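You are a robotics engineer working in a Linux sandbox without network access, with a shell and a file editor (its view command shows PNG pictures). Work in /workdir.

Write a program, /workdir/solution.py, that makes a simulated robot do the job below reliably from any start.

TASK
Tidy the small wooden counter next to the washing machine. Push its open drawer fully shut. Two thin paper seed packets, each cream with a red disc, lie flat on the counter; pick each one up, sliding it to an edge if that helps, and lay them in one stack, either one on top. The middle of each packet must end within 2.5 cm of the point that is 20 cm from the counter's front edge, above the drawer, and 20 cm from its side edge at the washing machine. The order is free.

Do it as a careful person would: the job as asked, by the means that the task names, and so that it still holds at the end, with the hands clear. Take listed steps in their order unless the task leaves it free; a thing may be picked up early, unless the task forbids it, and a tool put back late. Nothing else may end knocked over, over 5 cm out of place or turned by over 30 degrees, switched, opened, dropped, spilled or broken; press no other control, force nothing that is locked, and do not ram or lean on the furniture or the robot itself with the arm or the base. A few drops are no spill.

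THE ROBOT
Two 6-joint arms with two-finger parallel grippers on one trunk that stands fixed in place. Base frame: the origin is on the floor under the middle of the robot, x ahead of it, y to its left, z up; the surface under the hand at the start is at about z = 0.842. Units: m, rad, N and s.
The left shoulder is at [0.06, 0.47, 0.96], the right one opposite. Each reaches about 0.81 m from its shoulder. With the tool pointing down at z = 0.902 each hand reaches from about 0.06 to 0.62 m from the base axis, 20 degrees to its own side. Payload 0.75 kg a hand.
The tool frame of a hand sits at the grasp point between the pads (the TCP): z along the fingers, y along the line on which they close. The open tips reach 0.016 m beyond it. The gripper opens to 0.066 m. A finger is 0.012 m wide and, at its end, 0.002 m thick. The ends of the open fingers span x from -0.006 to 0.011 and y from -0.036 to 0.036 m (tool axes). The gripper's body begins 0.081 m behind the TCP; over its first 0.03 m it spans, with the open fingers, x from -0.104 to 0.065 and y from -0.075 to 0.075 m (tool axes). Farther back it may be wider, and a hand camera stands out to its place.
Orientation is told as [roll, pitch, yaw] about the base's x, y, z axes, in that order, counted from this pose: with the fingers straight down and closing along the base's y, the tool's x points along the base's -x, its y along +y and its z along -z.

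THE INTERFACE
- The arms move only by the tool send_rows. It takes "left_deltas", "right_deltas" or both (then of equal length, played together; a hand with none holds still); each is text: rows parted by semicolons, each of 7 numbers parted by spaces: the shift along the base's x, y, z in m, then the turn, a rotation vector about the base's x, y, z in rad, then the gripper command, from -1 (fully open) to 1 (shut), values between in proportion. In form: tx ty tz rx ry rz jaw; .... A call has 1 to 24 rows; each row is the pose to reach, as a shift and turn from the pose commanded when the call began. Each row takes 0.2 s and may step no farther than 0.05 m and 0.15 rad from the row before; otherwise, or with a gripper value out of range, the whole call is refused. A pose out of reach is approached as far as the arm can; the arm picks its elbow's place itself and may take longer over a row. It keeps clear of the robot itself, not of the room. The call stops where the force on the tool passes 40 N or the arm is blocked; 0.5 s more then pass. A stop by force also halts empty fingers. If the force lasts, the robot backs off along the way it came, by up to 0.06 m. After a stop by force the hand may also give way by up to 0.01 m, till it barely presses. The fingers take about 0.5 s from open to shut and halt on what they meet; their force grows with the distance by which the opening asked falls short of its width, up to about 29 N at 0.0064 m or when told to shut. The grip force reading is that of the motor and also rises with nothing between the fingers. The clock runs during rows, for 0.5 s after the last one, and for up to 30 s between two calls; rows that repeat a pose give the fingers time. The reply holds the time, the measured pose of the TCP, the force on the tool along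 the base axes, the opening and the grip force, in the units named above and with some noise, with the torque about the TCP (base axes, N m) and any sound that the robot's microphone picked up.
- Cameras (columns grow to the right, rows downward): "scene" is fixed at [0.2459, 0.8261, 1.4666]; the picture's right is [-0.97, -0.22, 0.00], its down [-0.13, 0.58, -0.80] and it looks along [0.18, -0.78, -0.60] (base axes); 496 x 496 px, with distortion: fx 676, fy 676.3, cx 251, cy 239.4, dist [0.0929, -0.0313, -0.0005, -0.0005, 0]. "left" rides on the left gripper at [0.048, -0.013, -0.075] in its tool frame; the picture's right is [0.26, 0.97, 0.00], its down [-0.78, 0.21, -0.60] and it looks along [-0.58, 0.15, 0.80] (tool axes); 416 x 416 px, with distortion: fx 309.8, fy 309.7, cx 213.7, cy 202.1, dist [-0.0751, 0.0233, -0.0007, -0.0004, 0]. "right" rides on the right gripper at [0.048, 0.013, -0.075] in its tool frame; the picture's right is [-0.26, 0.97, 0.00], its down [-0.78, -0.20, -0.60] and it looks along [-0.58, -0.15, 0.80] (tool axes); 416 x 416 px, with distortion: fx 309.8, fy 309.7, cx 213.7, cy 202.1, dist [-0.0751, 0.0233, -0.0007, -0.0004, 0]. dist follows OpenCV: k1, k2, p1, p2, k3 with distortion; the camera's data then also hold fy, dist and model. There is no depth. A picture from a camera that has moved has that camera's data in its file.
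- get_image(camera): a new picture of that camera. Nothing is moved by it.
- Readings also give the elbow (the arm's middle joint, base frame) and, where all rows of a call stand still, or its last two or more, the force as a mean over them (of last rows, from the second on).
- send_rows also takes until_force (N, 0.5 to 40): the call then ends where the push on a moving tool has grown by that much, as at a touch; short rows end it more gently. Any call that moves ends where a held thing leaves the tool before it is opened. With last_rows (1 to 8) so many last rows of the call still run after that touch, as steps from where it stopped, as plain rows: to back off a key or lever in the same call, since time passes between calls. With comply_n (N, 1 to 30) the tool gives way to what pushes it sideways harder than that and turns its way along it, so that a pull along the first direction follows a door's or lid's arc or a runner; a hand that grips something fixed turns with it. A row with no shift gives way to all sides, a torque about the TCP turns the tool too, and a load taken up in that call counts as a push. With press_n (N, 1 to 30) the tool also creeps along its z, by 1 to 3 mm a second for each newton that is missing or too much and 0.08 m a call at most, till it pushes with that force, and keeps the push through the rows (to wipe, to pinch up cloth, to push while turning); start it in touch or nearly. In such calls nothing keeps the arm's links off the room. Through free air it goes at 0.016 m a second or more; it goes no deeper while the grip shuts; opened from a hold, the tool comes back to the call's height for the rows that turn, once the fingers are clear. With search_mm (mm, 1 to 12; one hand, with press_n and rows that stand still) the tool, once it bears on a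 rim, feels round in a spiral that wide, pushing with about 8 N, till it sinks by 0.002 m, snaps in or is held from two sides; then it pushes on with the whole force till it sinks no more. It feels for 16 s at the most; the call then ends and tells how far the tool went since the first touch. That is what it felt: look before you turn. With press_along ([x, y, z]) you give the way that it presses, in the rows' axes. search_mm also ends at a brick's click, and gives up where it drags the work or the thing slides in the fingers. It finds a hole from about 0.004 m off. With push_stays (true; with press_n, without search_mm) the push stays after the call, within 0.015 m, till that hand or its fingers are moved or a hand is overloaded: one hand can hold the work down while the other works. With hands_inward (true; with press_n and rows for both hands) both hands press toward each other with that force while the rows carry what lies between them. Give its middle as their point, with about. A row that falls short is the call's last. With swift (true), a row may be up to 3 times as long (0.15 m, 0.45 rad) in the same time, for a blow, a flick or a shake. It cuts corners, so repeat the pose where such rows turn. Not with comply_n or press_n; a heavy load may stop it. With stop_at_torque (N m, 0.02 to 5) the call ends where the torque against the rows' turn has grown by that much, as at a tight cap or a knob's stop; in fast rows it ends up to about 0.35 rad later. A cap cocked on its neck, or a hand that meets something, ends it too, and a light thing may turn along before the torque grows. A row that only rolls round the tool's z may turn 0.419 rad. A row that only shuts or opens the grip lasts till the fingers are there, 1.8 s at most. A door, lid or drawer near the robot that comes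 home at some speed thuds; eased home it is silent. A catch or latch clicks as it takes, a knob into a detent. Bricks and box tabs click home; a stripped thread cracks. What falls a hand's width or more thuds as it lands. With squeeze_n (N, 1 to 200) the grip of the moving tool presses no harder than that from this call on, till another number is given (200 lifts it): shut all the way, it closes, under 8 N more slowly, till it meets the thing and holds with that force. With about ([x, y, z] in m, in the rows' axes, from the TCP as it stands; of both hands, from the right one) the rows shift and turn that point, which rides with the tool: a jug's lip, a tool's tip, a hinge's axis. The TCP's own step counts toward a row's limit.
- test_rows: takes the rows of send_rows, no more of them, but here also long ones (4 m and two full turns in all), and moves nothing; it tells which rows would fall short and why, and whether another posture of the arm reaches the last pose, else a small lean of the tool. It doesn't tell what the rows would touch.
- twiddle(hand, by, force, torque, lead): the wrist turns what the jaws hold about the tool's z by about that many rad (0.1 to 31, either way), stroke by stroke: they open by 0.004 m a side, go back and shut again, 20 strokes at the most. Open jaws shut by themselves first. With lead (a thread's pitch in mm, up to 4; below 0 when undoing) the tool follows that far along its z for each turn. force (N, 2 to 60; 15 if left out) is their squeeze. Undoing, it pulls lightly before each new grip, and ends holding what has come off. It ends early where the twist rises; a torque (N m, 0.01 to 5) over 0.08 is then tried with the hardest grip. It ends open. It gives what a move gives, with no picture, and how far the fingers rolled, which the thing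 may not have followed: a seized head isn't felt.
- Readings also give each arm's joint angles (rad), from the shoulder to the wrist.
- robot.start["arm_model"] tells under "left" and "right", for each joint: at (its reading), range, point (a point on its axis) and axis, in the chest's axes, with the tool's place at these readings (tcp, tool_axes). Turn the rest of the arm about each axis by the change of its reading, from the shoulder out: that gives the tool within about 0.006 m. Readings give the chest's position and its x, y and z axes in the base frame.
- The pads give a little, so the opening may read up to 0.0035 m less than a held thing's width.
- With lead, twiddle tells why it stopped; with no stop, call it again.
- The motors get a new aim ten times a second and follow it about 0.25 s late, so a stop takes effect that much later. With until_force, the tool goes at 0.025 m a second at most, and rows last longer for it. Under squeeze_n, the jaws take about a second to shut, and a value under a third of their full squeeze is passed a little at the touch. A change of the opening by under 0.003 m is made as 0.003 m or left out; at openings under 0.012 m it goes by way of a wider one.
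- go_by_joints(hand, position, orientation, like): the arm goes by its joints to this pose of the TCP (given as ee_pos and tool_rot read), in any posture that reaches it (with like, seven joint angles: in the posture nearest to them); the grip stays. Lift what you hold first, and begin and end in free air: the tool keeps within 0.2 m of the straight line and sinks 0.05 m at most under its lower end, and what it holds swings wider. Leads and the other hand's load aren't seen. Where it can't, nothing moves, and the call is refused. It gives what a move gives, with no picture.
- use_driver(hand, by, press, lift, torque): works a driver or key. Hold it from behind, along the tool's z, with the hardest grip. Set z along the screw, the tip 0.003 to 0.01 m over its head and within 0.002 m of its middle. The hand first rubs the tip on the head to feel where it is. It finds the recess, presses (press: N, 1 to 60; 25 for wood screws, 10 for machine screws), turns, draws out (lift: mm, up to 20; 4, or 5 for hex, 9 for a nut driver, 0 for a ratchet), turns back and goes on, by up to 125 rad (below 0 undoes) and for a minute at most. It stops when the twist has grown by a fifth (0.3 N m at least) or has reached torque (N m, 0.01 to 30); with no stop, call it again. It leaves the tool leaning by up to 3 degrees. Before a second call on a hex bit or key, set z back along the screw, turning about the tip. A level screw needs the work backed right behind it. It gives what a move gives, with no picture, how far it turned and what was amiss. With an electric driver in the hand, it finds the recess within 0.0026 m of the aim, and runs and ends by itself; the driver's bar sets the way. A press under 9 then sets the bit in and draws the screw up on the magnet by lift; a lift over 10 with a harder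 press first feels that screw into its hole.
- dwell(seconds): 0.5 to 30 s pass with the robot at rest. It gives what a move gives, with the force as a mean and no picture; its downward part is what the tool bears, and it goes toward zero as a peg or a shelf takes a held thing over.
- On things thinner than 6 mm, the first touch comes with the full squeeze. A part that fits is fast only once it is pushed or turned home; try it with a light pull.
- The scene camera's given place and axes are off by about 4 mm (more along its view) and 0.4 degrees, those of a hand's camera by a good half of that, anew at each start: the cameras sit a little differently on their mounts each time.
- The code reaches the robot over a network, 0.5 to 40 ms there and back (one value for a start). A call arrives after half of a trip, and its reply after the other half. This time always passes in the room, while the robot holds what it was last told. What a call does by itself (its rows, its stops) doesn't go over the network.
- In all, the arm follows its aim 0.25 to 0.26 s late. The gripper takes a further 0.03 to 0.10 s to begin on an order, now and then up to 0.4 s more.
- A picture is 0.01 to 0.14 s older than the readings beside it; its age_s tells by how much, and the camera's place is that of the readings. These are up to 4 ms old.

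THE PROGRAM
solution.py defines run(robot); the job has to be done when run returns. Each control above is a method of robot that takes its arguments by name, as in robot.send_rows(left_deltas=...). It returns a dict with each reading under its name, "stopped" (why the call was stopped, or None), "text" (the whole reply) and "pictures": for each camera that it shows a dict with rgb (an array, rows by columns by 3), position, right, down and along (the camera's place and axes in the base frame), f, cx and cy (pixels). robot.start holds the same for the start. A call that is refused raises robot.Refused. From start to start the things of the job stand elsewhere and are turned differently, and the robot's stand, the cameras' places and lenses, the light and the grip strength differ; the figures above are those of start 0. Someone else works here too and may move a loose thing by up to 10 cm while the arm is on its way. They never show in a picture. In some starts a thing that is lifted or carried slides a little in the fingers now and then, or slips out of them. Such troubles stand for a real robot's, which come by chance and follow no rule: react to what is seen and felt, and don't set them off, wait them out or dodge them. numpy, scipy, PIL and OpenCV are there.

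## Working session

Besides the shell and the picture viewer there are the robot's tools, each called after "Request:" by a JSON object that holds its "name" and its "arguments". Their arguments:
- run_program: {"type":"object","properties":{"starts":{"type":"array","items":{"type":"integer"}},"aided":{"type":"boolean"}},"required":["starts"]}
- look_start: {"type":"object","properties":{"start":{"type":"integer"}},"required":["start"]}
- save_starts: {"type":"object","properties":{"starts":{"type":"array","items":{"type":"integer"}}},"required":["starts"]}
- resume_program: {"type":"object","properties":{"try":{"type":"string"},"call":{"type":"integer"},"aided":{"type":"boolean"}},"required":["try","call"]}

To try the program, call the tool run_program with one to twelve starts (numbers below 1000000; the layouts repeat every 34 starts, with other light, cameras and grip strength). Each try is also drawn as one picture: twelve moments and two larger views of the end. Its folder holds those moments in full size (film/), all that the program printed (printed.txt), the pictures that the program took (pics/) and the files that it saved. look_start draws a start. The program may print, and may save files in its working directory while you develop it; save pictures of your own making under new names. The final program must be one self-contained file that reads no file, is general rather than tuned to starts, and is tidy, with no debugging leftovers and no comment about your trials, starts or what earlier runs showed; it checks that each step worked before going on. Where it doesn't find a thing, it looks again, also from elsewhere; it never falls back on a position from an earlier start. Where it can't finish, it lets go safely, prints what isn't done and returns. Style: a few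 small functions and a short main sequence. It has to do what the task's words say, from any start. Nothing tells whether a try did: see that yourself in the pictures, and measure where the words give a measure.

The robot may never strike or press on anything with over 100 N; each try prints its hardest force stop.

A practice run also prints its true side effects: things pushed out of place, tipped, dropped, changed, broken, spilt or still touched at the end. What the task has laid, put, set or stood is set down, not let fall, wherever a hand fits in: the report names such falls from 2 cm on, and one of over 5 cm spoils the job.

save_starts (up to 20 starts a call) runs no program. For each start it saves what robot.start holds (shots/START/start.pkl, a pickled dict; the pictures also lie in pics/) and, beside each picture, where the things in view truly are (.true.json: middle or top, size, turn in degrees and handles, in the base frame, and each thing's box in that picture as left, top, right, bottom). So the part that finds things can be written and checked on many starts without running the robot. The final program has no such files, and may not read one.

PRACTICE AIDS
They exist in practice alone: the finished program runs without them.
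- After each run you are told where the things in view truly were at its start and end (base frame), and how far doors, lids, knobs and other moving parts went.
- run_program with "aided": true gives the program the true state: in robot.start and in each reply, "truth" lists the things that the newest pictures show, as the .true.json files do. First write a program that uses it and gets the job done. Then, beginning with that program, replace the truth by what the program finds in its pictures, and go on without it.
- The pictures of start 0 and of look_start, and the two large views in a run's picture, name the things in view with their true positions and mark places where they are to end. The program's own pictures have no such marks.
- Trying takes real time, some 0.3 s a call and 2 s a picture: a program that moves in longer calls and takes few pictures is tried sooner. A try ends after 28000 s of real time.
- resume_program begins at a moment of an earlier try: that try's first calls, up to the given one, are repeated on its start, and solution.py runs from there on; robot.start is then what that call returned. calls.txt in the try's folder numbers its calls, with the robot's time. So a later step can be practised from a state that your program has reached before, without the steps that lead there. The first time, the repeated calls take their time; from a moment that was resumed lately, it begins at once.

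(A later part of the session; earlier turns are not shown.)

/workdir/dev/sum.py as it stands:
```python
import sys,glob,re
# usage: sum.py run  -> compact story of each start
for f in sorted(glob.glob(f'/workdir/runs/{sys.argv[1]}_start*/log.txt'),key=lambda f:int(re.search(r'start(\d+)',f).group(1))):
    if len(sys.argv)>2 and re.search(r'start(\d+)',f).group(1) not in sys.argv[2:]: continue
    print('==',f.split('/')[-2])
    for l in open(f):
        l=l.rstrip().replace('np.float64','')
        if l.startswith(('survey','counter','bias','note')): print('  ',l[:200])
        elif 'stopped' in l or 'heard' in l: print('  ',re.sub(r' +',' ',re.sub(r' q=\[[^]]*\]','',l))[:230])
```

Request:
{"name": "run_program", "arguments": {"starts": [1,2,3,4,5,6,7,8], "aided": true}}

```text
start 1: the program ran to its end; ended at 163 s after 92 calls; force stops 1, the hardest at 40 N; side effects: none; picture: runs/013_start1/film.png
truly, at the start (base frame, m): soap cupboard drawer middle [0.52, 0.03, 0.735], slid to 0.12 (shut 0.0, open 0.336); seed packet middle [0.58, 0.28, 0.856], its own corners [[0.625, 0.249, 0.855], [0.625, 0.309, 0.855], [0.536, 0.311, 0.855], [0.535, 0.251, 0.855]], 100% lying open; folding top top [0.7, 0.03, 0.855], turned -90.0 degrees; seed packet middle [0.57, 0.04, 0.856], its own corners [[0.613, 0.008, 0.855], [0.617, 0.067, 0.855], [0.527, 0.073, 0.855], [0.523, 0.013, 0.855]], 100% lying open; laundry soap bar middle [0.42, -0.105, 0.724], turned -86.0 degrees; laundry soap bar middle [0.421, -0.009, 0.724], turned -94.0 degrees; laundry soap bar middle [0.421, 0.281, 0.724], turned -88.0 degrees; laundry soap bar middle [0.421, 0.183, 0.724], turned -87.0 degrees; laundry soap bar middle [0.419, 0.087, 0.724], turned -86.0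 degrees; washing machine start button middle [0.384, 0.445, 0.76], slid to -0.0 (shut 0.0, open 0.002); second peg jaw middle [0.645, -0.168, 0.869], turned to -0.0 degrees (shut 0.0, open 9.0); wooden clothes peg middle [0.645, -0.166, 0.862], turned -110.0 degrees; third peg jaw middle [0.677, -0.147, 0.869], turned to -0.0 degrees (shut 0.0, open 9.0); blue clothes peg middle [0.677, -0.149, 0.862], turned 79.0 degrees; seventh peg jaw middle [0.684, -0.2, 0.869], turned to -0.0 degrees (shut 0.0, open 9.0); wooden clothes peg middle [0.683, -0.202, 0.862], turned 57.0 degrees
truly, at the end (base frame, m): soap cupboard drawer middle [0.64, 0.03, 0.735], slid to -0.0 (shut 0.0, open 0.336); seed packet middle [0.671, 0.165, 0.856], its own corners [[0.715, 0.133, 0.855], [0.717, 0.193, 0.855], [0.627, 0.197, 0.855], [0.625, 0.137, 0.855]], 100% lying open; folding top top [0.7, 0.03, 0.855], turned -90.0 degrees; seed packet middle [0.67, 0.161, 0.856], its own corners [[0.715, 0.13, 0.855], [0.716, 0.19, 0.856], [0.626, 0.191, 0.856], [0.625, 0.131, 0.855]], 100% lying open; second peg jaw middle [0.645, -0.168, 0.869], turned to -0.0 degrees (shut 0.0, open 9.0); wooden clothes peg middle [0.645, -0.166, 0.862], turned -110.0 degrees
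truly, parts that move: soap cupboard drawer slides from 0 (shut) to 336 (open) mm: 120 at the start, -0 to 120 on the way, -0 at the end; washing machine start button slides from 0 (shut) to 2 (open) mm: -0 at the start, -0 to -0 on the way, -0 at the end; second peg jaw turns from 0 (shut) to 9 (open) degrees: -0 at the start, -0 to -0 on the way, -0 at the end; third peg jaw turns from 0 (shut) to 9 (open) degrees: -0 at the start, -0 to -0 on the way, -0 at the end; seventh peg jaw turns from 0 (shut) to 9 (open) degrees: -0 at the start, -0 to -0 on the way, -0 at the end; washing machine power button slides from 0 (shut) to 2 (open) mm: -0 at the start, -0 to -0 on the way, -0 at the end; soap cupboard left door turns from 0 (shut) to 92 (open) degrees: 0 at the start, 0 to 0 on the way, 0 at the end; sixth peg jaw turns from 0 (shut) to 9 (open) degrees: -0 at the start, -0 to -0 on the way, -0 at the end

start 2: the program ran to its end; ended at 273 s after 151 calls; force stops 1, the hardest at 41 N; side effects: seed packet on the floor; picture: runs/013_start2/film.png
truly, at the start (base frame, m): soap cupboard drawer middle [0.47, 0.03, 0.735], slid to 0.12 (shut 0.0, open 0.336); seed packet middle [0.53, 0.28, 0.856], its own corners [[0.575, 0.249, 0.855], [0.576, 0.309, 0.855], [0.486, 0.311, 0.855], [0.485, 0.251, 0.855]], 100% lying open; folding top top [0.65, 0.03, 0.855], turned -90.0 degrees; seed packet middle [0.52, 0.041, 0.855], its own corners [[0.563, 0.008, 0.855], [0.567, 0.068, 0.855], [0.477, 0.073, 0.855], [0.473, 0.014, 0.855]], 100% lying open; second peg jaw middle [0.551, -0.054, 0.869], turned to -0.0 degrees (shut 0.0, open 9.0); wooden clothes peg middle [0.551, -0.052, 0.862], turned -110.0 degrees; seventh peg jaw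 middle [0.59, -0.086, 0.869], turned to -0.0 degrees (shut 0.0, open 9.0); third peg jaw middle [0.583, -0.033, 0.869], turned to -0.0 degrees (shut 0.0, open 9.0); wooden clothes peg middle [0.589, -0.088, 0.862], turned 57.0 degrees; blue clothes peg middle [0.583, -0.035, 0.862], turned 79.0 degrees; laundry soap bar middle [0.37, -0.105, 0.724], turned -86.0 degrees; laundry soap bar middle [0.371, -0.009, 0.724], turned -94.0 degrees; laundry soap bar middle [0.371, 0.183, 0.724], turned -88.0 degrees; laundry soap bar middle [0.371, 0.281, 0.724], turned -88.0 degrees; sixth peg jaw middle [0.625, -0.046, 0.869], turned to -0.0 degrees (shut 0.0, open 9.0); fifth peg jaw middle [0.63, -0.107, 0.869], turned to -0.0 degrees (shut 0.0, open 9.0)
truly, at the end (base frame, m): soap cupboard drawer middle [0.59, 0.03, 0.735], slid to -0.0 (shut 0.0, open 0.336); seed packet middle [0.628, 0.173, 0.856], its own corners [[0.674, 0.144, 0.855], [0.673, 0.204, 0.855], [0.583, 0.202, 0.855], [0.584, 0.142, 0.855]], 100% lying open; folding top top [0.65, 0.03, 0.855], turned -90.0 degrees; seed packet middle [0.303, 0.215, 0.001], its own corners [[0.34, 0.254, 0.002], [0.353, 0.196, 0.001], [0.265, 0.176, 0.001], [0.252, 0.235, 0.002]], 100% lying open; second peg jaw middle [0.551, -0.054, 0.869], turned to -0.0 degrees (shut 0.0, open 9.0); wooden clothes peg middle [0.551, -0.052, 0.862], turned -110.0 degrees; seventh peg jaw middle [0.59, -0.086, 0.869], turned to -0.0 degrees (shut 0.0, open 9.0); wooden clothes peg middle [0.589, -0.088, 0.862], turned 57.0 degrees; third peg jaw middle [0.584, -0.032, 0.869], turned to -0.0 degrees (shut 0.0, open 9.0); blue clothes peg middle [0.583, -0.035, 0.862], turned 78.0 degrees; fifth peg jaw middle [0.63, -0.107, 0.869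], turned to -0.0 degrees (shut 0.0, open 9.0); yellow clothes peg middle [0.632, -0.108, 0.862], turned 164.0 degrees; peg basket middle [0.63, -0.066, 0.88], turned -87.0 degrees; sixth peg jaw middle [0.625, -0.046, 0.869], turned to -0.0 degrees (shut 0.0, open 9.0)
truly, parts that move: soap cupboard drawer slides from 0 (shut) to 336 (open) mm: 120 at the start, -0 to 120 on the way, -0 at the end; second peg jaw turns from 0 (shut) to 9 (open) degrees: -0 at the start, -0 to -0 on the way, -0 at the end; seventh peg jaw turns from 0 (shut) to 9 (open) degrees: -0 at the start, -0 to -0 on the way, -0 at the end; third peg jaw turns from 0 (shut) to 9 (open) degrees: -0 at the start, -0 to -0 on the way, -0 at the end; sixth peg jaw turns from 0 (shut) to 9 (open) degrees: -0 at the start, -0 to -0 on the way, -0 at the end; fifth peg jaw turns from 0 (shut) to 9 (open) degrees: -0 at the start, -0 to -0 on the way, -0 at the end; washing machine start button slides from 0 (shut) to 2 (open) mm: -0 at the start, -0 to -0 on the way, -0 at the end; ninth peg jaw turns from 0 (shut) to 9 (open) degrees: -0 at the start, -0 to -0 on the way, -0 at the end

start 3: the program ran to its end; ended at 169 s after 97 calls; force stops 1, the hardest at 46 N; side effects: none; picture: runs/013_start3/film.png
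truly, at the start (base frame, m): soap cupboard drawer middle [0.47, -0.02, 0.735], slid to 0.12 (shut 0.0, open 0.336); seed packet middle [0.53, 0.23, 0.856], its own corners [[0.575, 0.199, 0.855], [0.576, 0.259, 0.855], [0.486, 0.261, 0.855], [0.485, 0.201, 0.855]], 100% lying open; folding top top [0.65, -0.02, 0.855], turned -90.0 degrees; seed packet middle [0.52, -0.01, 0.856], its own corners [[0.563, -0.042, 0.855], [0.567, 0.017, 0.855], [0.477, 0.022, 0.855], [0.473, -0.037, 0.855]], 100% lying open; laundry soap bar middle [0.371, 0.133, 0.724], turned -88.0 degrees; laundry soap bar middle [0.371, 0.231, 0.724], turned -88.0 degrees; laundry soap bar middle [0.369, 0.037, 0.724], turned -86.0 degrees; laundry soap bar middle [0.37, -0.155, 0.724], turned -86.0 degrees; laundry soap bar middle [0.371, -0.059, 0.724], turned -94.0 degrees; washing machine start button middle [0.334, 0.395, 0.76], slid to -0.0 (shut 0.0, open 0.002)
truly, at the end (base frame, m): soap cupboard drawer middle [0.59, -0.02, 0.735], slid to -0.0 (shut 0.0, open 0.336); seed packet middle [0.61, 0.116, 0.856], its own corners [[0.654, 0.084, 0.855], [0.656, 0.144, 0.855], [0.566, 0.147, 0.855], [0.564, 0.087, 0.855]], 100% lying open; folding top top [0.65, -0.02, 0.855], turned -90.0 degrees; seed packet middle [0.626, 0.121, 0.856], its own corners [[0.67, 0.089, 0.855], [0.673, 0.149, 0.855], [0.583, 0.153, 0.855], [0.58, 0.093, 0.856]], 100% lying open; second peg jaw middle [0.667, -0.218, 0.869], turned to -0.0 degrees (shut 0.0, open 9.0)
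truly, parts that move: soap cupboard drawer slides from 0 (shut) to 336 (open) mm: 120 at the start, -0 to 120 on the way, -0 at the end; washing machine start button slides from 0 (shut) to 2 (open) mm: -0 at the start, -0 to -0 on the way, -0 at the end; second peg jaw turns from 0 (shut) to 9 (open) degrees: -0 at the start, -0 to -0 on the way, -0 at the end; third peg jaw turns from 0 (shut) to 9 (open) degrees: -0 at the start, -0 to -0 on the way, -0 at the end; sixth peg jaw turns from 0 (shut) to 9 (open) degrees: -0 at the start, -0 to -0 on the way, -0 at the end; ninth peg jaw turns from 0 (shut) to 9 (open) degrees: -0 at the start, -0 to -0 on the way, -0 at the end; seventh peg jaw turns from 0 (shut) to 9 (open) degrees: -0 at the start, -0 to -0 on the way, -0 at the end

start 4: the program ran to its end; ended at 171 s after 97 calls; force stops 1, the hardest at 43 N; side effects: none; picture: runs/013_start4/film.png
truly, at the start (base frame, m): soap cupboard drawer middle [0.47, 0.03, 0.735], slid to 0.12 (shut 0.0, open 0.336); seed packet middle [0.53, 0.28, 0.856], its own corners [[0.575, 0.249, 0.855], [0.576, 0.309, 0.855], [0.486, 0.311, 0.855], [0.485, 0.251, 0.855]], 100% lying open; folding top top [0.65, 0.03, 0.855], turned -90.0 degrees; seed packet middle [0.52, 0.04, 0.856], its own corners [[0.563, 0.008, 0.855], [0.567, 0.067, 0.855], [0.477, 0.072, 0.855], [0.473, 0.013, 0.855]], 100% lying open; second peg jaw middle [0.466, -0.168, 0.869], turned to -0.0 degrees (shut 0.0, open 9.0); wooden clothes peg middle [0.466, -0.166, 0.862], turned -110.0 degrees; third peg jaw middle [0.498, -0.147, 0.869], turned to -0.0 degrees (shut 0.0, open 9.0); blue clothes peg middle [0.498, -0.149, 0.862], turned 79.0 degrees; seventh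 peg jaw middle [0.505, -0.2, 0.869], turned to -0.0 degrees (shut 0.0, open 9.0); wooden clothes peg middle [0.504, -0.202, 0.862], turned 57.0 degrees; sixth peg jaw middle [0.54, -0.16, 0.869], turned to -0.0 degrees (shut 0.0, open 9.0); red clothes peg middle [0.54, -0.163, 0.862], turned 104.0 degrees; peg basket middle [0.545, -0.18, 0.88], turned -87.0 degrees; ninth peg jaw middle [0.557, -0.157, 0.869], turned to -0.0 degrees (shut 0.0, open 9.0); laundry soap bar middle [0.37, -0.105, 0.724], turned -86.0 degrees; wooden clothes peg middle [0.557, -0.155, 0.862], turned -77.0 degrees
truly, at the end (base frame, m): soap cupboard drawer middle [0.59, 0.03, 0.735], slid to -0.0 (shut 0.0, open 0.336); seed packet middle [0.433, 0.227, 0.855], its own corners [[0.478, 0.198, 0.855], [0.478, 0.257, 0.855], [0.388, 0.257, 0.851], [0.388, 0.197, 0.852]], 100% lying open; folding top top [0.65, 0.03, 0.855], turned -90.0 degrees; seed packet middle [0.52, 0.04, 0.856], its own corners [[0.563, 0.008, 0.855], [0.567, 0.067, 0.855], [0.477, 0.072, 0.855], [0.473, 0.013, 0.855]], 100% lying open; second peg jaw middle [0.466, -0.168, 0.869], turned to -0.0 degrees (shut 0.0, open 9.0); third peg jaw middle [0.498, -0.147, 0.869], turned to -0.0 degrees (shut 0.0, open 9.0); seventh peg jaw middle [0.505, -0.2, 0.869], turned to -0.0 degrees (shut 0.0, open 9.0); wooden clothes peg middle [0.504, -0.202, 0.862], turned 57.0 degrees; sixth peg jaw middle [0.54, -0.16, 0.869], turned to -0.0 degrees (shut 0.0, open 9.0); fifth peg jaw middle [0.545, -0.221, 0.869], turned to -0.0 degrees (shut 0.0, open 9.0); peg basket middle [0.545, -0.18, 0.88], turned -87.0 degrees; yellow clothes peg middle [0.547, -0.222, 0.862], turned 164.0 degrees; ninth peg jaw middle [0.557,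 -0.157, 0.869], turned to -0.0 degrees (shut 0.0, open 9.0); first peg jaw middle [0.59, -0.197, 0.869], turned to -0.0 degrees (shut 0.0, open 9.0); red clothes peg middle [0.591, -0.199, 0.862], turned 109.0 degrees; fourth peg jaw middle [0.6, -0.151, 0.869], turned to -0.0 degrees (shut 0.0, open 9.0)
truly, parts that move: soap cupboard drawer slides from 0 (shut) to 336 (open) mm: 120 at the start, -0 to 120 on the way, -0 at the end; second peg jaw turns from 0 (shut) to 9 (open) degrees: -0 at the start, -0 to -0 on the way, -0 at the end; third peg jaw turns from 0 (shut) to 9 (open) degrees: -0 at the start, -0 to -0 on the way, -0 at the end; seventh peg jaw turns from 0 (shut) to 9 (open) degrees: -0 at the start, -0 to -0 on the way, -0 at the end; sixth peg jaw turns from 0 (shut) to 9 (open) degrees: -0 at the start, -0 to -0 on the way, -0 at the end; ninth peg jaw turns from 0 (shut) to 9 (open) degrees: -0 at the start, -0 to -0 on the way, -0 at the end; fifth peg jaw turns from 0 (shut) to 9 (open) degrees: -0 at the start, -0 to -0 on the way, -0 at the end; washing machine start button slides from 0 (shut) to 2 (open) mm: -0 at the start, -0 to -0 on the way, -0 at the end

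start 5: the program ran to its end; ended at 187 s after 102 calls; force stops 1, the hardest at 63 N; side effects: none; picture: runs/013_start5/film.png
truly, at the start (base frame, m): soap cupboard drawer middle [0.52, 0.03, 0.735], slid to 0.12 (shut 0.0, open 0.336); seed packet middle [0.58, 0.28, 0.856], its own corners [[0.625, 0.249, 0.855], [0.625, 0.309, 0.855], [0.536, 0.311, 0.855], [0.535, 0.251, 0.855]], 100% lying open; folding top top [0.7, 0.03, 0.855], turned -90.0 degrees; seed packet middle [0.57, 0.04, 0.856], its own corners [[0.613, 0.008, 0.855], [0.617, 0.067, 0.855], [0.527, 0.073, 0.855], [0.523, 0.013, 0.855]], 100% lying open; laundry soap bar middle [0.42, -0.105, 0.724], turned -86.0 degrees; laundry soap bar middle [0.421, -0.009, 0.724], turned -94.0 degrees; laundry soap bar middle [0.419, 0.087, 0.724], turned -86.0 degrees; laundry soap bar middle [0.421, 0.281, 0.724], turned -88.0 degrees; laundry soap bar middle [0.421, 0.183, 0.724], turned -87.0 degrees; washing machine start button middle [0.384, 0.445, 0.76], slid to -0.0 (shut 0.0, open 0.002); washing machine power button middle [0.384, 0.55, 0.76], slid to -0.0 (shut 0.0, open 0.002)
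truly, at the end (base frame, m): soap cupboard drawer middle [0.64, 0.03, 0.735], slid to -0.0 (shut 0.0, open 0.336); seed packet middle [0.664, 0.172, 0.856], its own corners [[0.708, 0.14, 0.855], [0.711, 0.2, 0.855], [0.621, 0.204, 0.855], [0.618, 0.144, 0.855]], 100% lying open; folding top top [0.7, 0.03, 0.855], turned -90.0 degrees; seed packet middle [0.674, 0.173, 0.856], its own corners [[0.719, 0.143, 0.855], [0.72, 0.203, 0.855], [0.63, 0.204, 0.856], [0.629, 0.144, 0.856]], 100% lying open
truly, parts that move: soap cupboard drawer slides from 0 (shut) to 336 (open) mm: 120 at the start, -0 to 120 on the way, -0 at the end; washing machine start button slides from 0 (shut) to 2 (open) mm: -0 at the start, -0 to -0 on the way, -0 at the end; washing machine power button slides from 0 (shut) to 2 (open) mm: -0 at the start, -0 to -0 on the way, -0 at the end; soap cupboard left door turns from 0 (shut) to 92 (open) degrees: 0 at the start, 0 to 0 on the way, 0 at the end; third peg jaw turns from 0 (shut) to 9 (open) degrees: -0 at the start, -0 to -0 on the way, -0 at the end; second peg jaw turns from 0 (shut) to 9 (open) degrees: -0 at the start, -0 to -0 on the way, -0 at the end; sixth peg jaw turns from 0 (shut) to 9 (open) degrees: -0 at the start, -0 to -0 on the way, -0 at the end; ninth peg jaw turns from 0 (shut) to 9 (open) degrees: -0 at the start, -0 to -0 on the way, -0 at the end

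start 6: the program ran to its end; ended at 156 s after 96 calls; force stops 1, the hardest at 40 N; side effects: none; picture: runs/013_start6/film.png
truly, at the start (base frame, m): soap cupboard drawer middle [0.52, -0.02, 0.735], slid to 0.12 (shut 0.0, open 0.336); seed packet middle [0.58, 0.23, 0.856], its own corners [[0.625, 0.199, 0.855], [0.626, 0.259, 0.855], [0.536, 0.261, 0.855], [0.535, 0.201, 0.855]], 100% lying open; folding top top [0.7, -0.02, 0.855], turned -90.0 degrees; seed packet middle [0.57, -0.01, 0.856], its own corners [[0.613, -0.042, 0.855], [0.617, 0.017, 0.855], [0.527, 0.022, 0.855], [0.523, -0.037, 0.855]], 100% lying open; second peg jaw middle [0.487, -0.218, 0.869], turned to -0.0 degrees (shut 0.0, open 9.0); wooden clothes peg middle [0.487, -0.216, 0.862], turned -110.0 degrees; third peg jaw middle [0.519, -0.197, 0.869], turned to -0.0 degrees (shut 0.0, open 9.0); blue clothes peg middle [0.519, -0.199, 0.862], turned 79.0 degrees; seventh peg jaw middle [0.526, -0.25, 0.869], turned to -0.0 degrees (shut 0.0, open 9.0); wooden clothes peg middle [0.525, -0.252, 0.862], turned 57.0 degrees; sixth peg jaw middle [0.561, -0.21, 0.869], turned to -0.0 degrees (shut 0.0, open 9.0); red clothes peg middle [0.561, -0.213, 0.862], turned 104.0 degrees; peg basket middle [0.566, -0.23, 0.88], turned -87.0 degrees; ninth peg jaw middle [0.578, -0.207, 0.869], turned to -0.0 degrees (shut 0.0, open 9.0); wooden clothes peg middle [0.578, -0.205, 0.862], turned -77.0 degrees; fifth peg jaw middle [0.566, -0.271, 0.869], turned to -0.0 degrees (shut 0.0, open 9.0)
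truly, at the end (base frame, m): soap cupboard drawer middle [0.64, -0.02, 0.735], slid to -0.0 (shut 0.0, open 0.336); seed packet middle [0.482, 0.179, 0.855], its own corners [[0.527, 0.148, 0.855], [0.527, 0.208, 0.855], [0.438, 0.209, 0.851], [0.437, 0.149, 0.852]], 100% lying open; folding top top [0.7, -0.02, 0.855], turned -90.0 degrees; seed packet middle [0.57, -0.01, 0.856], its own corners [[0.613, -0.042, 0.855], [0.617, 0.017, 0.855], [0.527, 0.022, 0.855], [0.523, -0.037, 0.855]], 100% lying open; second peg jaw middle [0.487, -0.218, 0.869], turned to -0.0 degrees (shut 0.0, open 9.0); wooden clothes peg middle [0.487, -0.216, 0.862], turned -110.0 degrees; third peg jaw middle [0.519, -0.197, 0.869], turned to -0.0 degrees (shut 0.0, open 9.0); blue clothes peg middle [0.519, -0.199, 0.862], turned 79.0 degrees; seventh peg jaw middle [0.526, -0.25, 0.869], turned to -0.0 degrees (shut 0.0, open 9.0); wooden clothes peg middle [0.525, -0.252, 0.862], turned 57.0 degrees; sixth peg jaw middle [0.561, -0.21, 0.869], turned to -0.0 degrees (shut 0.0, open 9.0); red clothes peg middle [0.561, -0.213, 0.862], turned 104.0 degrees; peg basket middle [0.566, -0.23, 0.88], turned -87.0 degrees; fifth peg jaw middle [0.566, -0.271, 0.869], turned to -0.0 degrees (shut 0.0, open 9.0); yellow clothes peg middle [0.568, -0.272, 0.862], turned 164.0 degrees; ninth peg jaw middle [0.578, -0.207, 0.869], turned to -0.0 degrees (shut 0.0, open 9.0)
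truly, parts that move: soap cupboard drawer slides from 0 (shut) to 336 (open) mm: 120 at the start, -0 to 120 on the way, -0 at the end; second peg jaw turns from 0 (shut) to 9 (open) degrees: -0 at the start, -0 to -0 on the way, -0 at the end; third peg jaw turns from 0 (shut) to 9 (open) degrees: -0 at the start, -0 to -0 on the way, -0 at the end; seventh peg jaw turns from 0 (shut) to 9 (open) degrees: -0 at the start, -0 to -0 on the way, -0 at the end; sixth peg jaw turns from 0 (shut) to 9 (open) degrees: -0 at the start, -0 to -0 on the way, -0 at the end; ninth peg jaw turns from 0 (shut) to 9 (open) degrees: -0 at the start, -0 to -0 on the way, -0 at the end; fifth peg jaw turns from 0 (shut) to 9 (open) degrees: -0 at the start, -0 to -0 on the way, -0 at the end; washing machine start button slides from 0 (shut) to 2 (open) mm: -0 at the start, -0 to -0 on the way, -0 at the end

start 7: the program ran to its end; ended at 145 s after 76 calls; force stops 1, the hardest at 40 N; side effects: none; picture: runs/013_start7/film.png
truly, at the start (base frame, m): soap cupboard drawer middle [0.47, -0.02, 0.735], slid to 0.12 (shut 0.0, open 0.336); seed packet middle [0.53, 0.23, 0.856], its own corners [[0.575, 0.199, 0.855], [0.575, 0.259, 0.855], [0.486, 0.261, 0.855], [0.485, 0.201, 0.855]], 100% lying open; folding top top [0.65, -0.02, 0.855], turned -90.0 degrees; seed packet middle [0.52, -0.01, 0.856], its own corners [[0.563, -0.042, 0.855], [0.567, 0.017, 0.855], [0.477, 0.023, 0.855], [0.473, -0.037, 0.855]], 100% lying open; laundry soap bar middle [0.37, -0.155, 0.724], turned -86.0 degrees; laundry soap bar middle [0.371, -0.059, 0.724], turned -94.0 degrees; second peg jaw middle [0.551, -0.252, 0.869], turned to -0.0 degrees (shut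 0.0, open 9.0); wooden clothes peg middle [0.551, -0.25, 0.862], turned -110.0 degrees; third peg jaw middle [0.583, -0.231, 0.869], turned to -0.0 degrees (shut 0.0, open 9.0); blue clothes peg middle [0.583, -0.233, 0.862], turned 79.0 degrees; laundry soap bar middle [0.369, 0.037, 0.724], turned -86.0 degrees; laundry soap bar middle [0.371, 0.133, 0.724], turned -87.0 degrees; laundry soap bar middle [0.371, 0.231, 0.724], turned -88.0 degrees; seventh peg jaw middle [0.59, -0.284, 0.869], turned to -0.0 degrees (shut 0.0, open 9.0); wooden clothes peg middle [0.589, -0.286, 0.862], turned 57.0 degrees; sixth peg jaw middle [0.625, -0.244, 0.869], turned to -0.0 degrees (shut 0.0, open 9.0)
truly, at the end (base frame, m): soap cupboard drawer middle [0.59, -0.02, 0.735], slid to 0.0 (shut 0.0, open 0.336); seed packet middle [0.613, 0.121, 0.856], its own corners [[0.657, 0.09, 0.855], [0.658, 0.15, 0.855], [0.568, 0.152, 0.855], [0.567, 0.092, 0.855]], 100% lying open; folding top top [0.65, -0.02, 0.855], turned -90.0 degrees; seed packet middle [0.611, 0.118, 0.856], its own corners [[0.656, 0.088, 0.855], [0.656, 0.148, 0.856], [0.566, 0.148, 0.855], [0.566, 0.088, 0.855]], 100% lying open; second peg jaw middle [0.551, -0.252, 0.869], turned to -0.0 degrees (shut 0.0, open 9.0); third peg jaw middle [0.583, -0.231, 0.869], turned to -0.0 degrees (shut 0.0, open 9.0); blue clothes peg middle [0.583, -0.233, 0.862], turned 79.0 degrees; seventh peg jaw middle [0.59, -0.284, 0.869], turned to -0.0 degrees (shut 0.0, open 9.0); sixth peg jaw middle [0.625, -0.244, 0.869], turned to -0.0 degrees (shut 0.0, open 9.0); red clothes peg middle [0.625, -0.246, 0.862], turned 104.0 degrees; peg basket middle [0.63, -0.264, 0.88], turned -87.0 degrees; fifth peg jaw middle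 [0.63, -0.305, 0.869], turned to -0.0 degrees (shut 0.0, open 9.0); ninth peg jaw middle [0.642, -0.241, 0.869], turned to -0.0 degrees (shut 0.0, open 9.0); yellow clothes peg middle [0.632, -0.306, 0.862], turned 164.0 degrees; wooden clothes peg middle [0.642, -0.239, 0.862], turned -77.0 degrees
truly, parts that move: soap cupboard drawer slides from 0 (shut) to 336 (open) mm: 120 at the start, 0 to 120 on the way, 0 at the end; second peg jaw turns from 0 (shut) to 9 (open) degrees: -0 at the start, -0 to -0 on the way, -0 at the end; third peg jaw turns from 0 (shut) to 9 (open) degrees: -0 at the start, -0 to -0 on the way, -0 at the end; seventh peg jaw turns from 0 (shut) to 9 (open) degrees: -0 at the start, -0 to -0 on the way, -0 at the end; sixth peg jaw turns from 0 (shut) to 9 (open) degrees: -0 at the start, -0 to -0 on the way, -0 at the end; washing machine start button slides from 0 (shut) to 2 (open) mm: -0 at the start, -0 to -0 on the way, -0 at the end; ninth peg jaw turns from 0 (shut) to 9 (open) degrees: -0 at the start, -0 to -0 on the way, -0 at the end; fourth peg jaw turns from 0 (shut) to 9 (open) degrees: -0 at the start, -0 to -0 on the way, -0 at the end

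start 8: the program ran to its end; ended at 147 s after 90 calls; force stops 1, the hardest at 47 N; side effects: none; picture: runs/013_start8/film.png
truly, at the start (base frame, m): soap cupboard drawer middle [0.52, 0.03, 0.735], slid to 0.12 (shut 0.0, open 0.336); seed packet middle [0.58, 0.28, 0.856], its own corners [[0.625, 0.249, 0.855], [0.626, 0.309, 0.855], [0.536, 0.311, 0.855], [0.535, 0.251, 0.855]], 100% lying open; folding top top [0.7, 0.03, 0.855], turned -90.0 degrees; seed packet middle [0.57, 0.04, 0.856], its own corners [[0.613, 0.008, 0.855], [0.617, 0.067, 0.855], [0.527, 0.072, 0.855], [0.523, 0.013, 0.855]], 100% lying open; laundry soap bar middle [0.42, -0.105, 0.724], turned -86.0 degrees; laundry soap bar middle [0.421, -0.009, 0.724], turned -94.0 degrees; laundry soap bar middle [0.419, 0.087, 0.724], turned -86.0 degrees; laundry soap bar middle [0.421, 0.183, 0.724], turned -88.0 degrees; laundry soap bar middle [0.421, 0.281, 0.724], turned -88.0 degrees; second peg jaw middle [0.745, -0.168, 0.869], turned to -0.0 degrees (shut 0.0, open 9.0); wooden clothes peg middle [0.745, -0.166, 0.862], turned -110.0 degrees; washing machine start button middle [0.384, 0.445, 0.76], slid to -0.0 (shut 0.0, open 0.002)
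truly, at the end (base frame, m): soap cupboard drawer middle [0.64, 0.03, 0.735], slid to -0.0 (shut 0.0, open 0.336); seed packet middle [0.58, 0.28, 0.856], its own corners [[0.625, 0.249, 0.855], [0.626, 0.309, 0.855], [0.536, 0.311, 0.855], [0.535, 0.251, 0.855]], 100% lying open; folding top top [0.7, 0.03, 0.855], turned -90.0 degrees; seed packet middle [0.57, 0.04, 0.856], its own corners [[0.613, 0.008, 0.855], [0.617, 0.067, 0.855], [0.527, 0.072, 0.855], [0.523, 0.013, 0.855]], 100% lying open
truly, parts that move: soap cupboard drawer slides from 0 (shut) to 336 (open) mm: 120 at the start, -0 to 120 on the way, -0 at the end; second peg jaw turns from 0 (shut) to 9 (open) degrees: -0 at the start, -0 to -0 on the way, -0 at the end; washing machine start button slides from 0 (shut) to 2 (open) mm: -0 at the start, -0 to -0 on the way, -0 at the end; washing machine power button slides from 0 (shut) to 2 (open) mm: -0 at the start, -0 to -0 on the way, -0 at the end; soap cupboard left door turns from 0 (shut) to 92 (open) degrees: 0 at the start, 0 to 0 on the way, 0 at the end; washing machine program dial turns from 0 (shut) to 315 (open) degrees: 0 at the start, 0 to 0 on the way, 0 at the end
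```

```bash
cd /workdir && python3 dev/sum.py 013 | cut -c1-170 | awk '!(($0==p)){print} {p=$0}' | uniq | head -90; grep -m2 -A1 "image left" runs/013_start{4,6,8}/log.txt | cut -c1-220
```

```text
== 013_start1
    13 40.2 l shut_drawer:355 n=16 tip=[0.4723 0.1687 0.7719] h=-1 d=46 F=[ 3 -3 -2] o=0.0 g=0 heard: thud stopped in row 8 (left hand): the force on the tool passed its 
   counter [0.4853 0.3433 0.855 ] -0.5 0.50024736 0.3984044 home [-0.013  -0.1746 -0.0831]
   survey 0 [[-90.0, 116.0, -2, (0.88)], [-102.0, -120.0, -4, (0.91)]]
   survey 0 [[-102.0, -120.0, -4, (0.9)], [-184.0, 63.0, 0, (0.63)]]
   survey 1 [[3.0, 3.0, 0, (0.85)], [-102.0, -120.0, -4, (0.92)]]
   survey 1 [[3.0, 3.0, 0, (0.85)], [-188.0, -66.0, 0, (0.62)]]
   survey 2 [[-14.0, 0.0, -2, (0.75)]]
   survey 2 [[-2.0, -2.0, -2, (0.76)]]
== 013_start2
    14 42.7 l shut_drawer:355 n=21 tip=[0.4252 0.1958 0.7699] h=-0 d=46 F=[ 1 -4 -1] o=0.0 g=0 stopped in row 20 (left hand): the force on the tool passed its limit at 41
   counter [0.4241 0.37   0.855 ] 0.0 0.44071168 0.2831191 home [ 0.0011 -0.1742 -0.0851]
   survey 0 [[-92.0, 109.0, -1, (1.0)], [-101.0, -129.0, -3, (0.89)]]
   survey 0 [[-101.0, -129.0, -3, (0.88)], [-186.0, 57.0, 0, (0.77)]]
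   survey 1 [[5.0, 3.0, 1, (1.0)], [-101.0, -129.0, -3, (0.88)]]
   survey 1 [[5.0, 3.0, 1, (1.0)], [-185.0, -71.0, 0, (0.79)]]
   survey 2 [[5.0, 2.0, 1, (0.95)], [96.0, 32.0, -10, (0.63)]]
   survey 2 [[-188.0, 34.0, 1, (0.52)], [-198.0, -0.0, 43, (0.38)]]
   survey 3 [[9.0, 2.0, -1, (0.99)], [-182.0, -26.0, -6, (0.81)]]
   survey 4 [[4.0, 2.0, 2, (0.87)], [76.0, -8.0, -34, (0.83)]]
   survey 4 [[-192.0, -9.0, -9, (0.75)]]
   survey 5 [[7.0, 2.0, 1, (1.0)]]
== 013_start3
    14 43.7 l shut_drawer:355 n=18 tip=[0.4294 0.1483 0.7703] h=-0 d=46 F=[-8 3 5] o=0.0001 g=0 stopped in row 5 (left hand): the force on the tool passed its limit at 46
   counter [0.4086 0.32   0.855 ] 0.5 0.60593104 0.4339732 home [ 0.0207 -0.1717 -0.0847]
   survey 0 [[-90.0, 111.0, -1, (0.85)], [-99.0, -131.0, -4, (0.96)]]
   survey 0 [[-99.0, -131.0, -4, (0.96)], [-187.0, 57.0, 0, (0.7)]]
   survey 1 [[13.0, 2.0, -2, (0.92)], [-99.0, -131.0, -4, (0.97)]]
   survey 1 [[-2.0, -5.0, -2, (1.0)], [-99.0, -131.0, -4, (0.96)]]
   survey 1 [[-2.0, -5.0, -3, (1.0)], [-188.0, -75.0, 3, (0.68)]]
   survey 2 [[7.0, 2.0, -3, (0.68)]]
== 013_start4
    14 43.6 l shut_drawer:355 n=20 tip=[0.428 0.2054 0.7736] h=0 d=45 F=[-1 1 0] o=0.0 g=0 stopped in row 20 (left hand): the force on the tool passed its limit at 43 N (
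   counter [0.4136 0.378  0.855 ] 0.0 0.46381778 0.24053058 home [ 0.0144 -0.1726 -0.0814]
   survey 0 [[-90.0, 111.0, -1, (1.0)], [-101.0, -127.0, -3, (1.0)]]
   survey 0 [[-101.0, -127.0, -3, (0.99)], [-187.0, 59.0, 0, (0.79)]]
   survey 0 [[-101.0, -127.0, -3, (1.0)], [-187.0, 59.0, 0, (0.79)]]
== 013_start5
    13 39.8 l shut_drawer:355 n=16 tip=[0.4752 0.2005 0.7726] h=-0 d=46 F=[-18 5 6] o=0.0 g=0 heard: thud stopped in row 13 (left hand): the force on the tool passed its 
   counter [0.4737 0.374  0.855 ] 0.0 0.41671023 0.3605848 home [ 0.0015 -0.1735 -0.0824]
   survey 0 [[-88.0, 110.0, 0, (0.81)], [-98.0, -132.0, -3, (0.98)]]
   survey 0 [[-98.0, -132.0, -3, (0.98)], [-188.0, 55.0, 1, (0.69)]]
   survey 1 [[6.0, 3.0, -1, (0.8)], [-98.0, -132.0, -3, (0.98)]]
   survey 1 [[6.0, 3.0, -1, (0.79)], [-187.0, -70.0, 2, (0.69)]]
   survey 2 [[-37.0, 7.0, 4, (0.68)]]
   survey 2 [[-191.0, 8.0, 2, (0.61)]]
   survey 3 [[8.0, 4.0, -1, (0.66)]]
== 013_start6
    13 38.5 l shut_drawer:355 n=16 tip=[0.466 0.1588 0.7726] h=-1 d=45 F=[ 3 -5 -2] o=0.0004 g=0 heard: thud stopped in row 7 (left hand): the force on the tool passed it
   counter [0.481 0.334 0.855] 0.0 0.4264295 0.5680218 home [-0.015  -0.1752 -0.0824]
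   survey 0 [[-89.0, 110.0, -1, (0.96)], [-101.0, -132.0, -4, (0.97)]]
   survey 0 [[-101.0, -132.0, -4, (0.97)], [-188.0, 58.0, -1, (0.7)]]
   survey 0 [[-101.0, -132.0, -4, (0.98)], [-188.0, 58.0, 0, (0.7)]]
   survey 0 [[-101.0, -132.0, -4, (0.97)], [-188.0, 58.0, 0, (0.7)]]
   survey 0 [[-101.0, -132.0, -4, (0.98)], [-188.0, 58.0, 0, (0.7)]]
   survey 0 [[-101.0, -132.0, -4, (0.96)], [-188.0, 58.0, 0, (0.7)]]
   survey 0 [[-101.0, -132.0, -4, (0.97)], [-188.0, 58.0, 0, (0.7)]]
   survey 0 [[-101.0, -132.0, -4, (0.98)], [-188.0, 58.0, 0, (0.7)]]
   survey 0 [[-101.0, -132.0, -4, (0.97)], [-188.0, 58.0, 0, (0.7)]]
   survey 0 [[-101.0, -132.0, -4, (0.98)], [-188.0, 58.0, -1, (0.69)]]
== 013_start7
    14 42.7 l shut_drawer:355 n=21 tip=[0.4225 0.15 0.7723] h=-1 d=45 F=[-1 0 0] o=0.0 g=0 stopped in row 18 (left hand): the force on the tool passed its limit at 40 N (
   counter [0.4271 0.326  0.855 ] 0.0 0.52219105 0.4939407 home [-0.0045 -0.176  -0.0827]
   survey 0 [[-91.0, 112.0, -1, (0.99)], [-101.0, -129.0, -4, (0.99)]]
   survey 0 [[-101.0, -129.0, -4, (0.99)], [-188.0, 58.0, 0, (0.71)]]
   survey 1 [[4.0, 2.0, 0, (0.97)], [-101.0, -129.0, -4, (0.99)]]
   survey 1 [[4.0, 2.0, 0, (0.97)], [-185.0, -73.0, 0, (0.73)]]
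   survey 2 [[-10.0, 0.0, -1, (0.88)]]
== 013_start8
    13 40.7 l shut_drawer:355 n=18 tip=[0.4671 0.223 0.774 ] h=0 d=46 F=[-1 -1 -1] o=0.0 g=0 heard: thud stopped in row 18 (left hand): the force on the tool passed its l
   counter [0.4607 0.3975 0.855 ] 0.5 0.533788 0.39036256 home [ 0.0064 -0.1745 -0.081 ]
   survey 0 [[-90.0, 107.0, -1, (0.91)], [-98.0, -138.0, -3, (0.99)]]
   survey 0 [[-90.0, 107.0, 0, (0.89)], [-98.0, -138.0, -3, (0.99)]]
   survey 0 [[-90.0, 107.0, 0, (0.9)], [-98.0, -138.0, -3, (0.99)]]
   survey 0 [[-90.0, 107.0, -1, (0.89)], [-98.0, -138.0, -3, (0.99)]]
   survey 0 [[-90.0, 107.0, -1, (0.91)], [-98.0, -138.0, -3, (0.99)]]
   survey 0 [[-90.0, 107.0, -1, (0.87)], [-98.0, -138.0, -3, (0.99)]]
   survey 0 [[-90.0, 107.0, -1, (0.89)], [-98.0, -138.0, -3, (0.99)]]
   survey 0 [[-90.0, 107.0, -1, (0.91)], [-98.0, -138.0, -3, (0.98)]]
   survey 0 [[-90.0, 107.0, -1, (0.9)], [-98.0, -138.0, -3, (0.98)]]
   survey 0 [[-90.0, 107.0, -1, (0.88)], [-98.0, -138.0, -3, (0.99)]]
   survey 0 [[-90.0, 107.0, -1, (0.86)], [-98.0, -138.0, -3, (0.99)]]
runs/013_start4/log.txt: 23 image left [0.53, 0.28, 0.856] z=[0.855, 0.855, 0.855, 0.855] open=1.0 [0.52, 0.04, 0.856] z=[0.855, 0.855, 0.855, 0.855] open=1.0
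runs/013_start4/log.txt-    found [0.518  0.0299 0.8463] yaw=-4 s=0.81 [0.5373 0.271  0.856 ] yaw=-3 s=0.92
--
runs/013_start4/log.txt: 35 image left [0.433, 0.227, 0.855] z=[0.855, 0.855, 0.851, 0.852] open=1.0 [0.52, 0.04, 0.856] z=[0.855, 0.855, 0.855, 0.855] open=1.0
runs/013_start4/log.txt-    found [0.4399 0.2071 0.8619] yaw=-3 s=0.86
--
runs/013_start6/log.txt: 22 image left [0.58, 0.23, 0.856] z=[0.855, 0.855, 0.855, 0.855] open=1.0 [0.57, -0.01, 0.856] z=[0.855, 0.855, 0.855, 0.855] open=1.0
runs/013_start6/log.txt-    found [ 0.5603 -0.0229  0.8621] yaw=-2 s=0.84 [0.5745 0.2206 0.8536] yaw=-2 s=0.73
--
runs/013_start6/log.txt: 34 image left [0.482, 0.179, 0.855] z=[0.855, 0.855, 0.851, 0.852] open=1.0 [0.57, -0.01, 0.856] z=[0.855, 0.855, 0.855, 0.855] open=1.0
runs/013_start6/log.txt-    found [ 0.5629 -0.0279  0.8417] yaw=-2 s=0.68 [0.4717 0.1715 0.8424] yaw=-1 s=0.65
--
runs/013_start8/log.txt: 22 image left [0.58, 0.28, 0.856] z=[0.855, 0.855, 0.855, 0.855] open=1.0 [0.57, 0.04, 0.856] z=[0.855, 0.855, 0.855, 0.855] open=1.0
runs/013_start8/log.txt-    found [0.5606 0.0274 0.8573] yaw=-4 s=0.91 [0.5787 0.2693 0.855 ] yaw=-2 s=0.83
--
runs/013_start8/log.txt: 28 image left [0.58, 0.28, 0.856] z=[0.855, 0.855, 0.855, 0.855] open=1.0 [0.57, 0.04, 0.856] z=[0.855, 0.855, 0.855, 0.855] open=1.0
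runs/013_start8/log.txt-    found [0.5612 0.028  0.8569] yaw=-4 s=0.93 [0.5792 0.2696 0.8544] yaw=-2 s=0.82
```

```bash
cd /workdir && sed -n '/^ 5[0-9] /,$p' runs/013_start2/log.txt | sed -E 's/ +l [^ ]*(carry|slide|park):([0-9]+)[^ ]* +n=/ \1:\2 n=/; s/ q=\[[^]]*\]//; s/np.float64//g' | grep -v park | cut -c1-190 | head -75
```

```text
 50 image left [0.627, 0.173, 0.856] z=[0.855, 0.855, 0.855, 0.855] open=1.0 [0.52, 0.041, 0.855] z=[0.855, 0.855, 0.855, 0.855] open=1.0
    found [0.5219 0.0409 0.853 ] yaw=-7 s=0.72
 51  102.0 slide:385 n= 5 tip=[0.5224 0.0403 0.8843] h=-14 d=50 F=[-15  18   0] o=0.0 g=20 
 52  103.8 slide:386 n= 6 tip=[0.5216 0.0399 0.8604] h=-13 d=50 F=[ 3 -3  5] o=0.0 g=20 
 53  105.5 slide:387 n= 6 tip=[0.5232 0.0391 0.8559] h=-13 d=49 F=[ 2 -3  9] o=0.0 g=20 
 54  109.6 slide:391 n=18 tip=[0.4456 0.0915 0.8556] h=-11 d=48 F=[ 12 -15  10] o=0.0 g=20 
 55  110.8 slide:391 n= 3 tip=[0.4417 0.0941 0.8557] h=-11 d=49 F=[ 12 -12   9] o=0.0 g=20 
 56  112.3 slide:395 n= 5 tip=[0.4358 0.0982 0.8745] h=-9 d=51 F=[-1  3 -9] o=0.0 g=20 
 59 image scene [0.627, 0.173, 0.856] z=[0.855, 0.855, 0.855, 0.855] open=1.0 [0.436, 0.098, 0.855] z=[0.855, 0.855, 0.851, 0.852] open=1.0
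    found [0.6293 0.1727 0.8562] yaw=1 s=1.00 [0.4386 0.0987 0.8562] yaw=0 s=0.79
survey 1 [[5.0, 3.0, 1, (1.0)], [-185.0, -71.0, 0, (0.79)]]
 60  118.4 carry:400 n=12 tip=[0.3868 0.1024 0.9405] h=0 d=26 F=[-5 15  3] o=0.066 g=0 
 61  119.3 carry:400 n= 2 tip=[0.39   0.0988 0.9191] h=0 d=25 F=[ 0 -4  5] o=0.066 g=0 
 62 image left [0.627, 0.173, 0.856] z=[0.855, 0.855, 0.855, 0.855] open=1.0 [0.436, 0.098, 0.855] z=[0.855, 0.855, 0.851, 0.852] open=1.0
    found [0.4382 0.0996 0.8526] yaw=-1 s=0.64
 63  120.3 carry:405 n= 2 tip=[0.3836 0.0995 0.8988] h=-0 d=25 F=[ 2 -4  6] o=0.066 g=0 
 64  121.6 carry:406 n= 4 tip=[0.3834 0.0987 0.8645] h=0 d=25 F=[ 0 -2  4] o=0.066 g=0 
 65  123.6 carry:407 n= 7 tip=[0.42   0.0993 0.8647] h=0 d=25 F=[-7 13  5] o=0.066 g=0 
 66  125.1 carry:408 n= 3 tip=[0.4206 0.0986 0.8644] h=0 d=25 F=[-6 10  5] o=0.0014 g=26 
 67  126.8 carry:415 n= 6 tip=[0.4476 0.0996 0.8941] h=0 d=28 F=[-2  2 -9] o=0.0014 g=26 
 68  130.2 carry:416 n=14 tip=[0.6166 0.1688 0.9063] h=0 d=34 F=[-16  12   2] o=0.0014 g=26 
 69  131.9 carry:417 n= 6 tip=[0.6029 0.1684 0.8745] h=-0 d=42 F=[-15  11   1] o=0.0014 g=26 
 70  132.8 carry:417 n= 2 tip=[0.6047 0.1707 0.8746] h=0 d=42 F=[-14  10   3] o=0.0014 g=26 
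 71  134.1 carry:419 n= 3 tip=[0.6051 0.1706 0.8746] h=0 d=42 F=[-16  12   3] o=0.0334 g=0 
 72  136.7 carry:420 n=10 tip=[0.5546 0.1694 0.8747] h=0 d=42 F=[ 15 -12  -7] o=0.0334 g=0 
 75 image scene [0.717, 0.203, 0.856] z=[0.855, 0.855, 0.855, 0.855] open=1.0 [0.627, 0.172, 0.856] z=[0.855, 0.855, 0.855, 0.855] open=1.0
    found [0.7198 0.2022 0.8562] yaw=-10 s=0.63 [0.6293 0.1715 0.8562] yaw=1 s=0.95
survey 2 [[5.0, 2.0, 1, (0.95)], [96.0, 32.0, -10, (0.63)]]
 76  144.6 slide:379 n=16 tip=[0.698  0.2117 0.9377] h=-33 d=46 F=[-25   9  -4] o=0.066 g=0 
 77  145.5 slide:379 n= 2 tip=[0.7035 0.2112 0.9177] h=-32 d=45 F=[ 6 -2  5] o=0.066 g=0 
 78 image left [0.717, 0.203, 0.856] z=[0.855, 0.855, 0.855, 0.855] open=1.0 [0.627, 0.172, 0.856] z=[0.855, 0.855, 0.855, 0.855] open=1.0
    found [0.7198 0.2031 0.8552] yaw=-13 s=0.79
 79  147.3 slide:385 n= 6 tip=[0.7191 0.2023 0.8843] h=-32 d=45 F=[-25   9   2] o=0.0 g=20 
 80  149.0 slide:386 n= 6 tip=[0.7186 0.2048 0.8589] h=-32 d=45 F=[-6  0  5] o=0.0 g=20 
 81  150.7 slide:387 n= 6 tip=[0.7218 0.2037 0.8572] h=-32 d=44 F=[2 0 9] o=0.0 g=20 
 82  155.6 slide:391 n=21 tip=[0.6381 0.2066 0.8572] h=-28 d=42 F=[19 -3  9] o=0.0 g=20 
 83  159.6 slide:391 n=17 tip=[0.5428 0.2027 0.8554] h=-25 d=43 F=[11 -1  4] o=0.0 g=20 
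 84  163.5 slide:391 n=17 tip=[0.4451 0.2017 0.8551] h=-22 d=43 F=[14 -5 10] o=0.0 g=21 
 85  164.4 slide:391 n= 2 tip=[0.441  0.2029 0.8551] h=-21 d=44 F=[12 -5  8] o=0.0 g=20 
 86  165.4 slide:391 n= 2 tip=[0.4407 0.203  0.8551] h=-21 d=44 F=[ 7 -5 10] o=0.0 g=21 
 87  167.2 slide:395 n= 5 tip=[0.429  0.209  0.8658] h=-21 d=48 F=[ 3 -4 -5] o=0.0 g=20 
 90 image scene [0.434, 0.205, 0.855] z=[0.855, 0.855, 0.85, 0.849] open=1.0 [0.413, 0.16, 0.854] z=[0.86, 0.856, 0.841, 0.85] open=1.0
    found [0.4362 0.2044 0.8562] yaw=1 s=0.52 [0.4265 0.17   0.8562] yaw=-137 s=0.38
survey 2 [[-188.0, 34.0, 1, (0.52)], [-198.0, -0.0, 43, (0.38)]]
 91  174.4 carry:400 n=14 tip=[0.388  0.2034 0.9431] h=1 d=25 F=[-6 12  2] o=0.066 g=0 
 92  175.3 carry:400 n= 2 tip=[0.3851 0.2033 0.9161] h=1 d=25 F=[ 1 -2  6] o=0.066 g=0 
 93 image left [0.434, 0.205, 0.855] z=[0.855, 0.855, 0.85, 0.849] open=1.0 [0.413, 0.16, 0.854] z=[0.86, 0.856, 0.841, 0.85] open=1.0
    found [0.4342 0.2068 0.8541] yaw=-2 s=0.39
 94  176.5 carry:405 n= 3 tip=[0.3794 0.2072 0.9005] h=1 d=25 F=[ 2 -3  6] o=0.066 g=0 
 95  178.0 carry:406 n= 5 tip=[0.3785 0.206  0.8652] h=1 d=25 F=[-3  4  6] o=0.066 g=0 
 96  180.2 carry:407 n= 8 tip=[0.4165 0.2065 0.8663] h=1 d=25 F=[-8 10  6] o=0.066 g=0 
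 97  181.7 carry:408 n= 3 tip=[0.4166 0.2062 0.8656] h=1 d=25 F=[-7 10  5] o=0.0014 g=26 
 98  183.4 carry:415 n= 6 tip=[0.4451 0.2055 0.8987] h=0 d=28 F=[ -2   1 -10] o=0.0014 g=26 
 99  185.9 carry:416 n=10 tip=[0.6151 0.1703 0.9023] h=0 d=34 F=[-15  10   3] o=0.0014 g=26 
100  188.3 carry:417 n= 8 tip=[0.6057 0.1714 0.878 ] h=0 d=42 F=[-16  13   3] o=0.0014 g=26 
101  189.6 carry:419 n= 3 tip=[0.6063 0.1714 0.8789] h=0 d=42 F=[-8  6  5] o=0.0334 g=0 
102  191.9 carry:420 n= 9 tip=[0.5552 0.1701 0.8798] h=1 d=42 F=[ 15 -12  -6] o=0.0334 g=0 
105 image scene [0.63, 0.172, 0.856] z=[0.855, 0.855, 0.855, 0.855] open=1.0 [0.439, 0.143, 0.855] z=[0.855, 0.855, 0.852, 0.852] open=1.0
    found [0.442  0.1435 0.8562] yaw=-6 s=0.81 [0.633  0.1717 0.8562] yaw=-1 s=0.99
survey 3 [[9.0, 2.0, -1, (0.99)], [-182.0, -26.0, -6, (0.81)]]
106  198.8 carry:400 n=11 tip=[0.3903 0.1516 0.9438] h=-6 d=25 F=[-4 13  2] o=0.066 g=0 
107  199.8 carry:400 n= 2 tip=[0.3936 0.1488 0.9165] h=-6 d=25 F=[ 1 -4  6] o=0.066 g=0 
108 image left [0.63, 0.172, 0.856] z=[0.855, 0.855, 0.855, 0.855] open=1.0 [0.439, 0.143, 0.855] z=[0.855, 0.855, 0.852, 0.852] open=1.0
    found [0.4413 0.1446 0.8519] yaw=-8 s=0.68 [0.6361 0.1658 0.8561] yaw=-3 s=0.50
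109  201.0 carry:405 n= 3 tip=[0.3868 0.1492 0.8992] h=-6 d=25 F=[ 2 -4  6] o=0.066 g=0 
110  202.4 carry:406 n= 4 tip=[0.3851 0.1506 0.8621] h=-6 d=25 F=[ 1 -2  6] o=0.066 g=0 
111  204.5 carry:407 n= 8 tip=[0.4233 0.1467 0.865 ] h=-6 d=25 F=[-8 10  6] o=0.066 g=0 
112  206.0 carry:408 n= 3 tip=[0.4237 0.1467 0.8621] h=-6 d=25 F=[-6  9  1] o=0.0014 g=26 
113  207.7 carry:415 n= 6 tip=[0.4511 0.1446 0.8957] h=0 d=28 F=[ -1   2 -10] o=0.0014 g=26 
114  210.5 carry:416 n=11 tip=[0.6164 0.1717 0.9078] h=0 d=34 F=[-16  11   3] o=0.0014 g=26 
115  212.6 carry:417 n= 8 tip=[0.6051 0.1707 0.8768] h=0 d=42 F=[-16  12   2] o=0.0014 g=26 
116  213.9 carry:419 n= 3 tip=[0.6054 0.1713 0.8772] h=0 d=42 F=[-11  10   4] o=0.0334 g=0 
117  216.3 carry:420 n= 9 tip=[0.5548 0.1708 0.8771] h=1 d=42 F=[ 15 -13  -6] o=0.0334 g=0 
120 image scene [0.697, 0.163, 0.856] z=[0.855, 0.855, 0.855, 0.855] open=1.0 [0.626, 0.172, 0.856] z=[0.855, 0.856, 0.855, 0.855] open=1.0
    found [0.6282 0.1718 0.8562] yaw=2 s=0.87 [0.6999 0.1623 0.8562] yaw=-34 s=0.83
```

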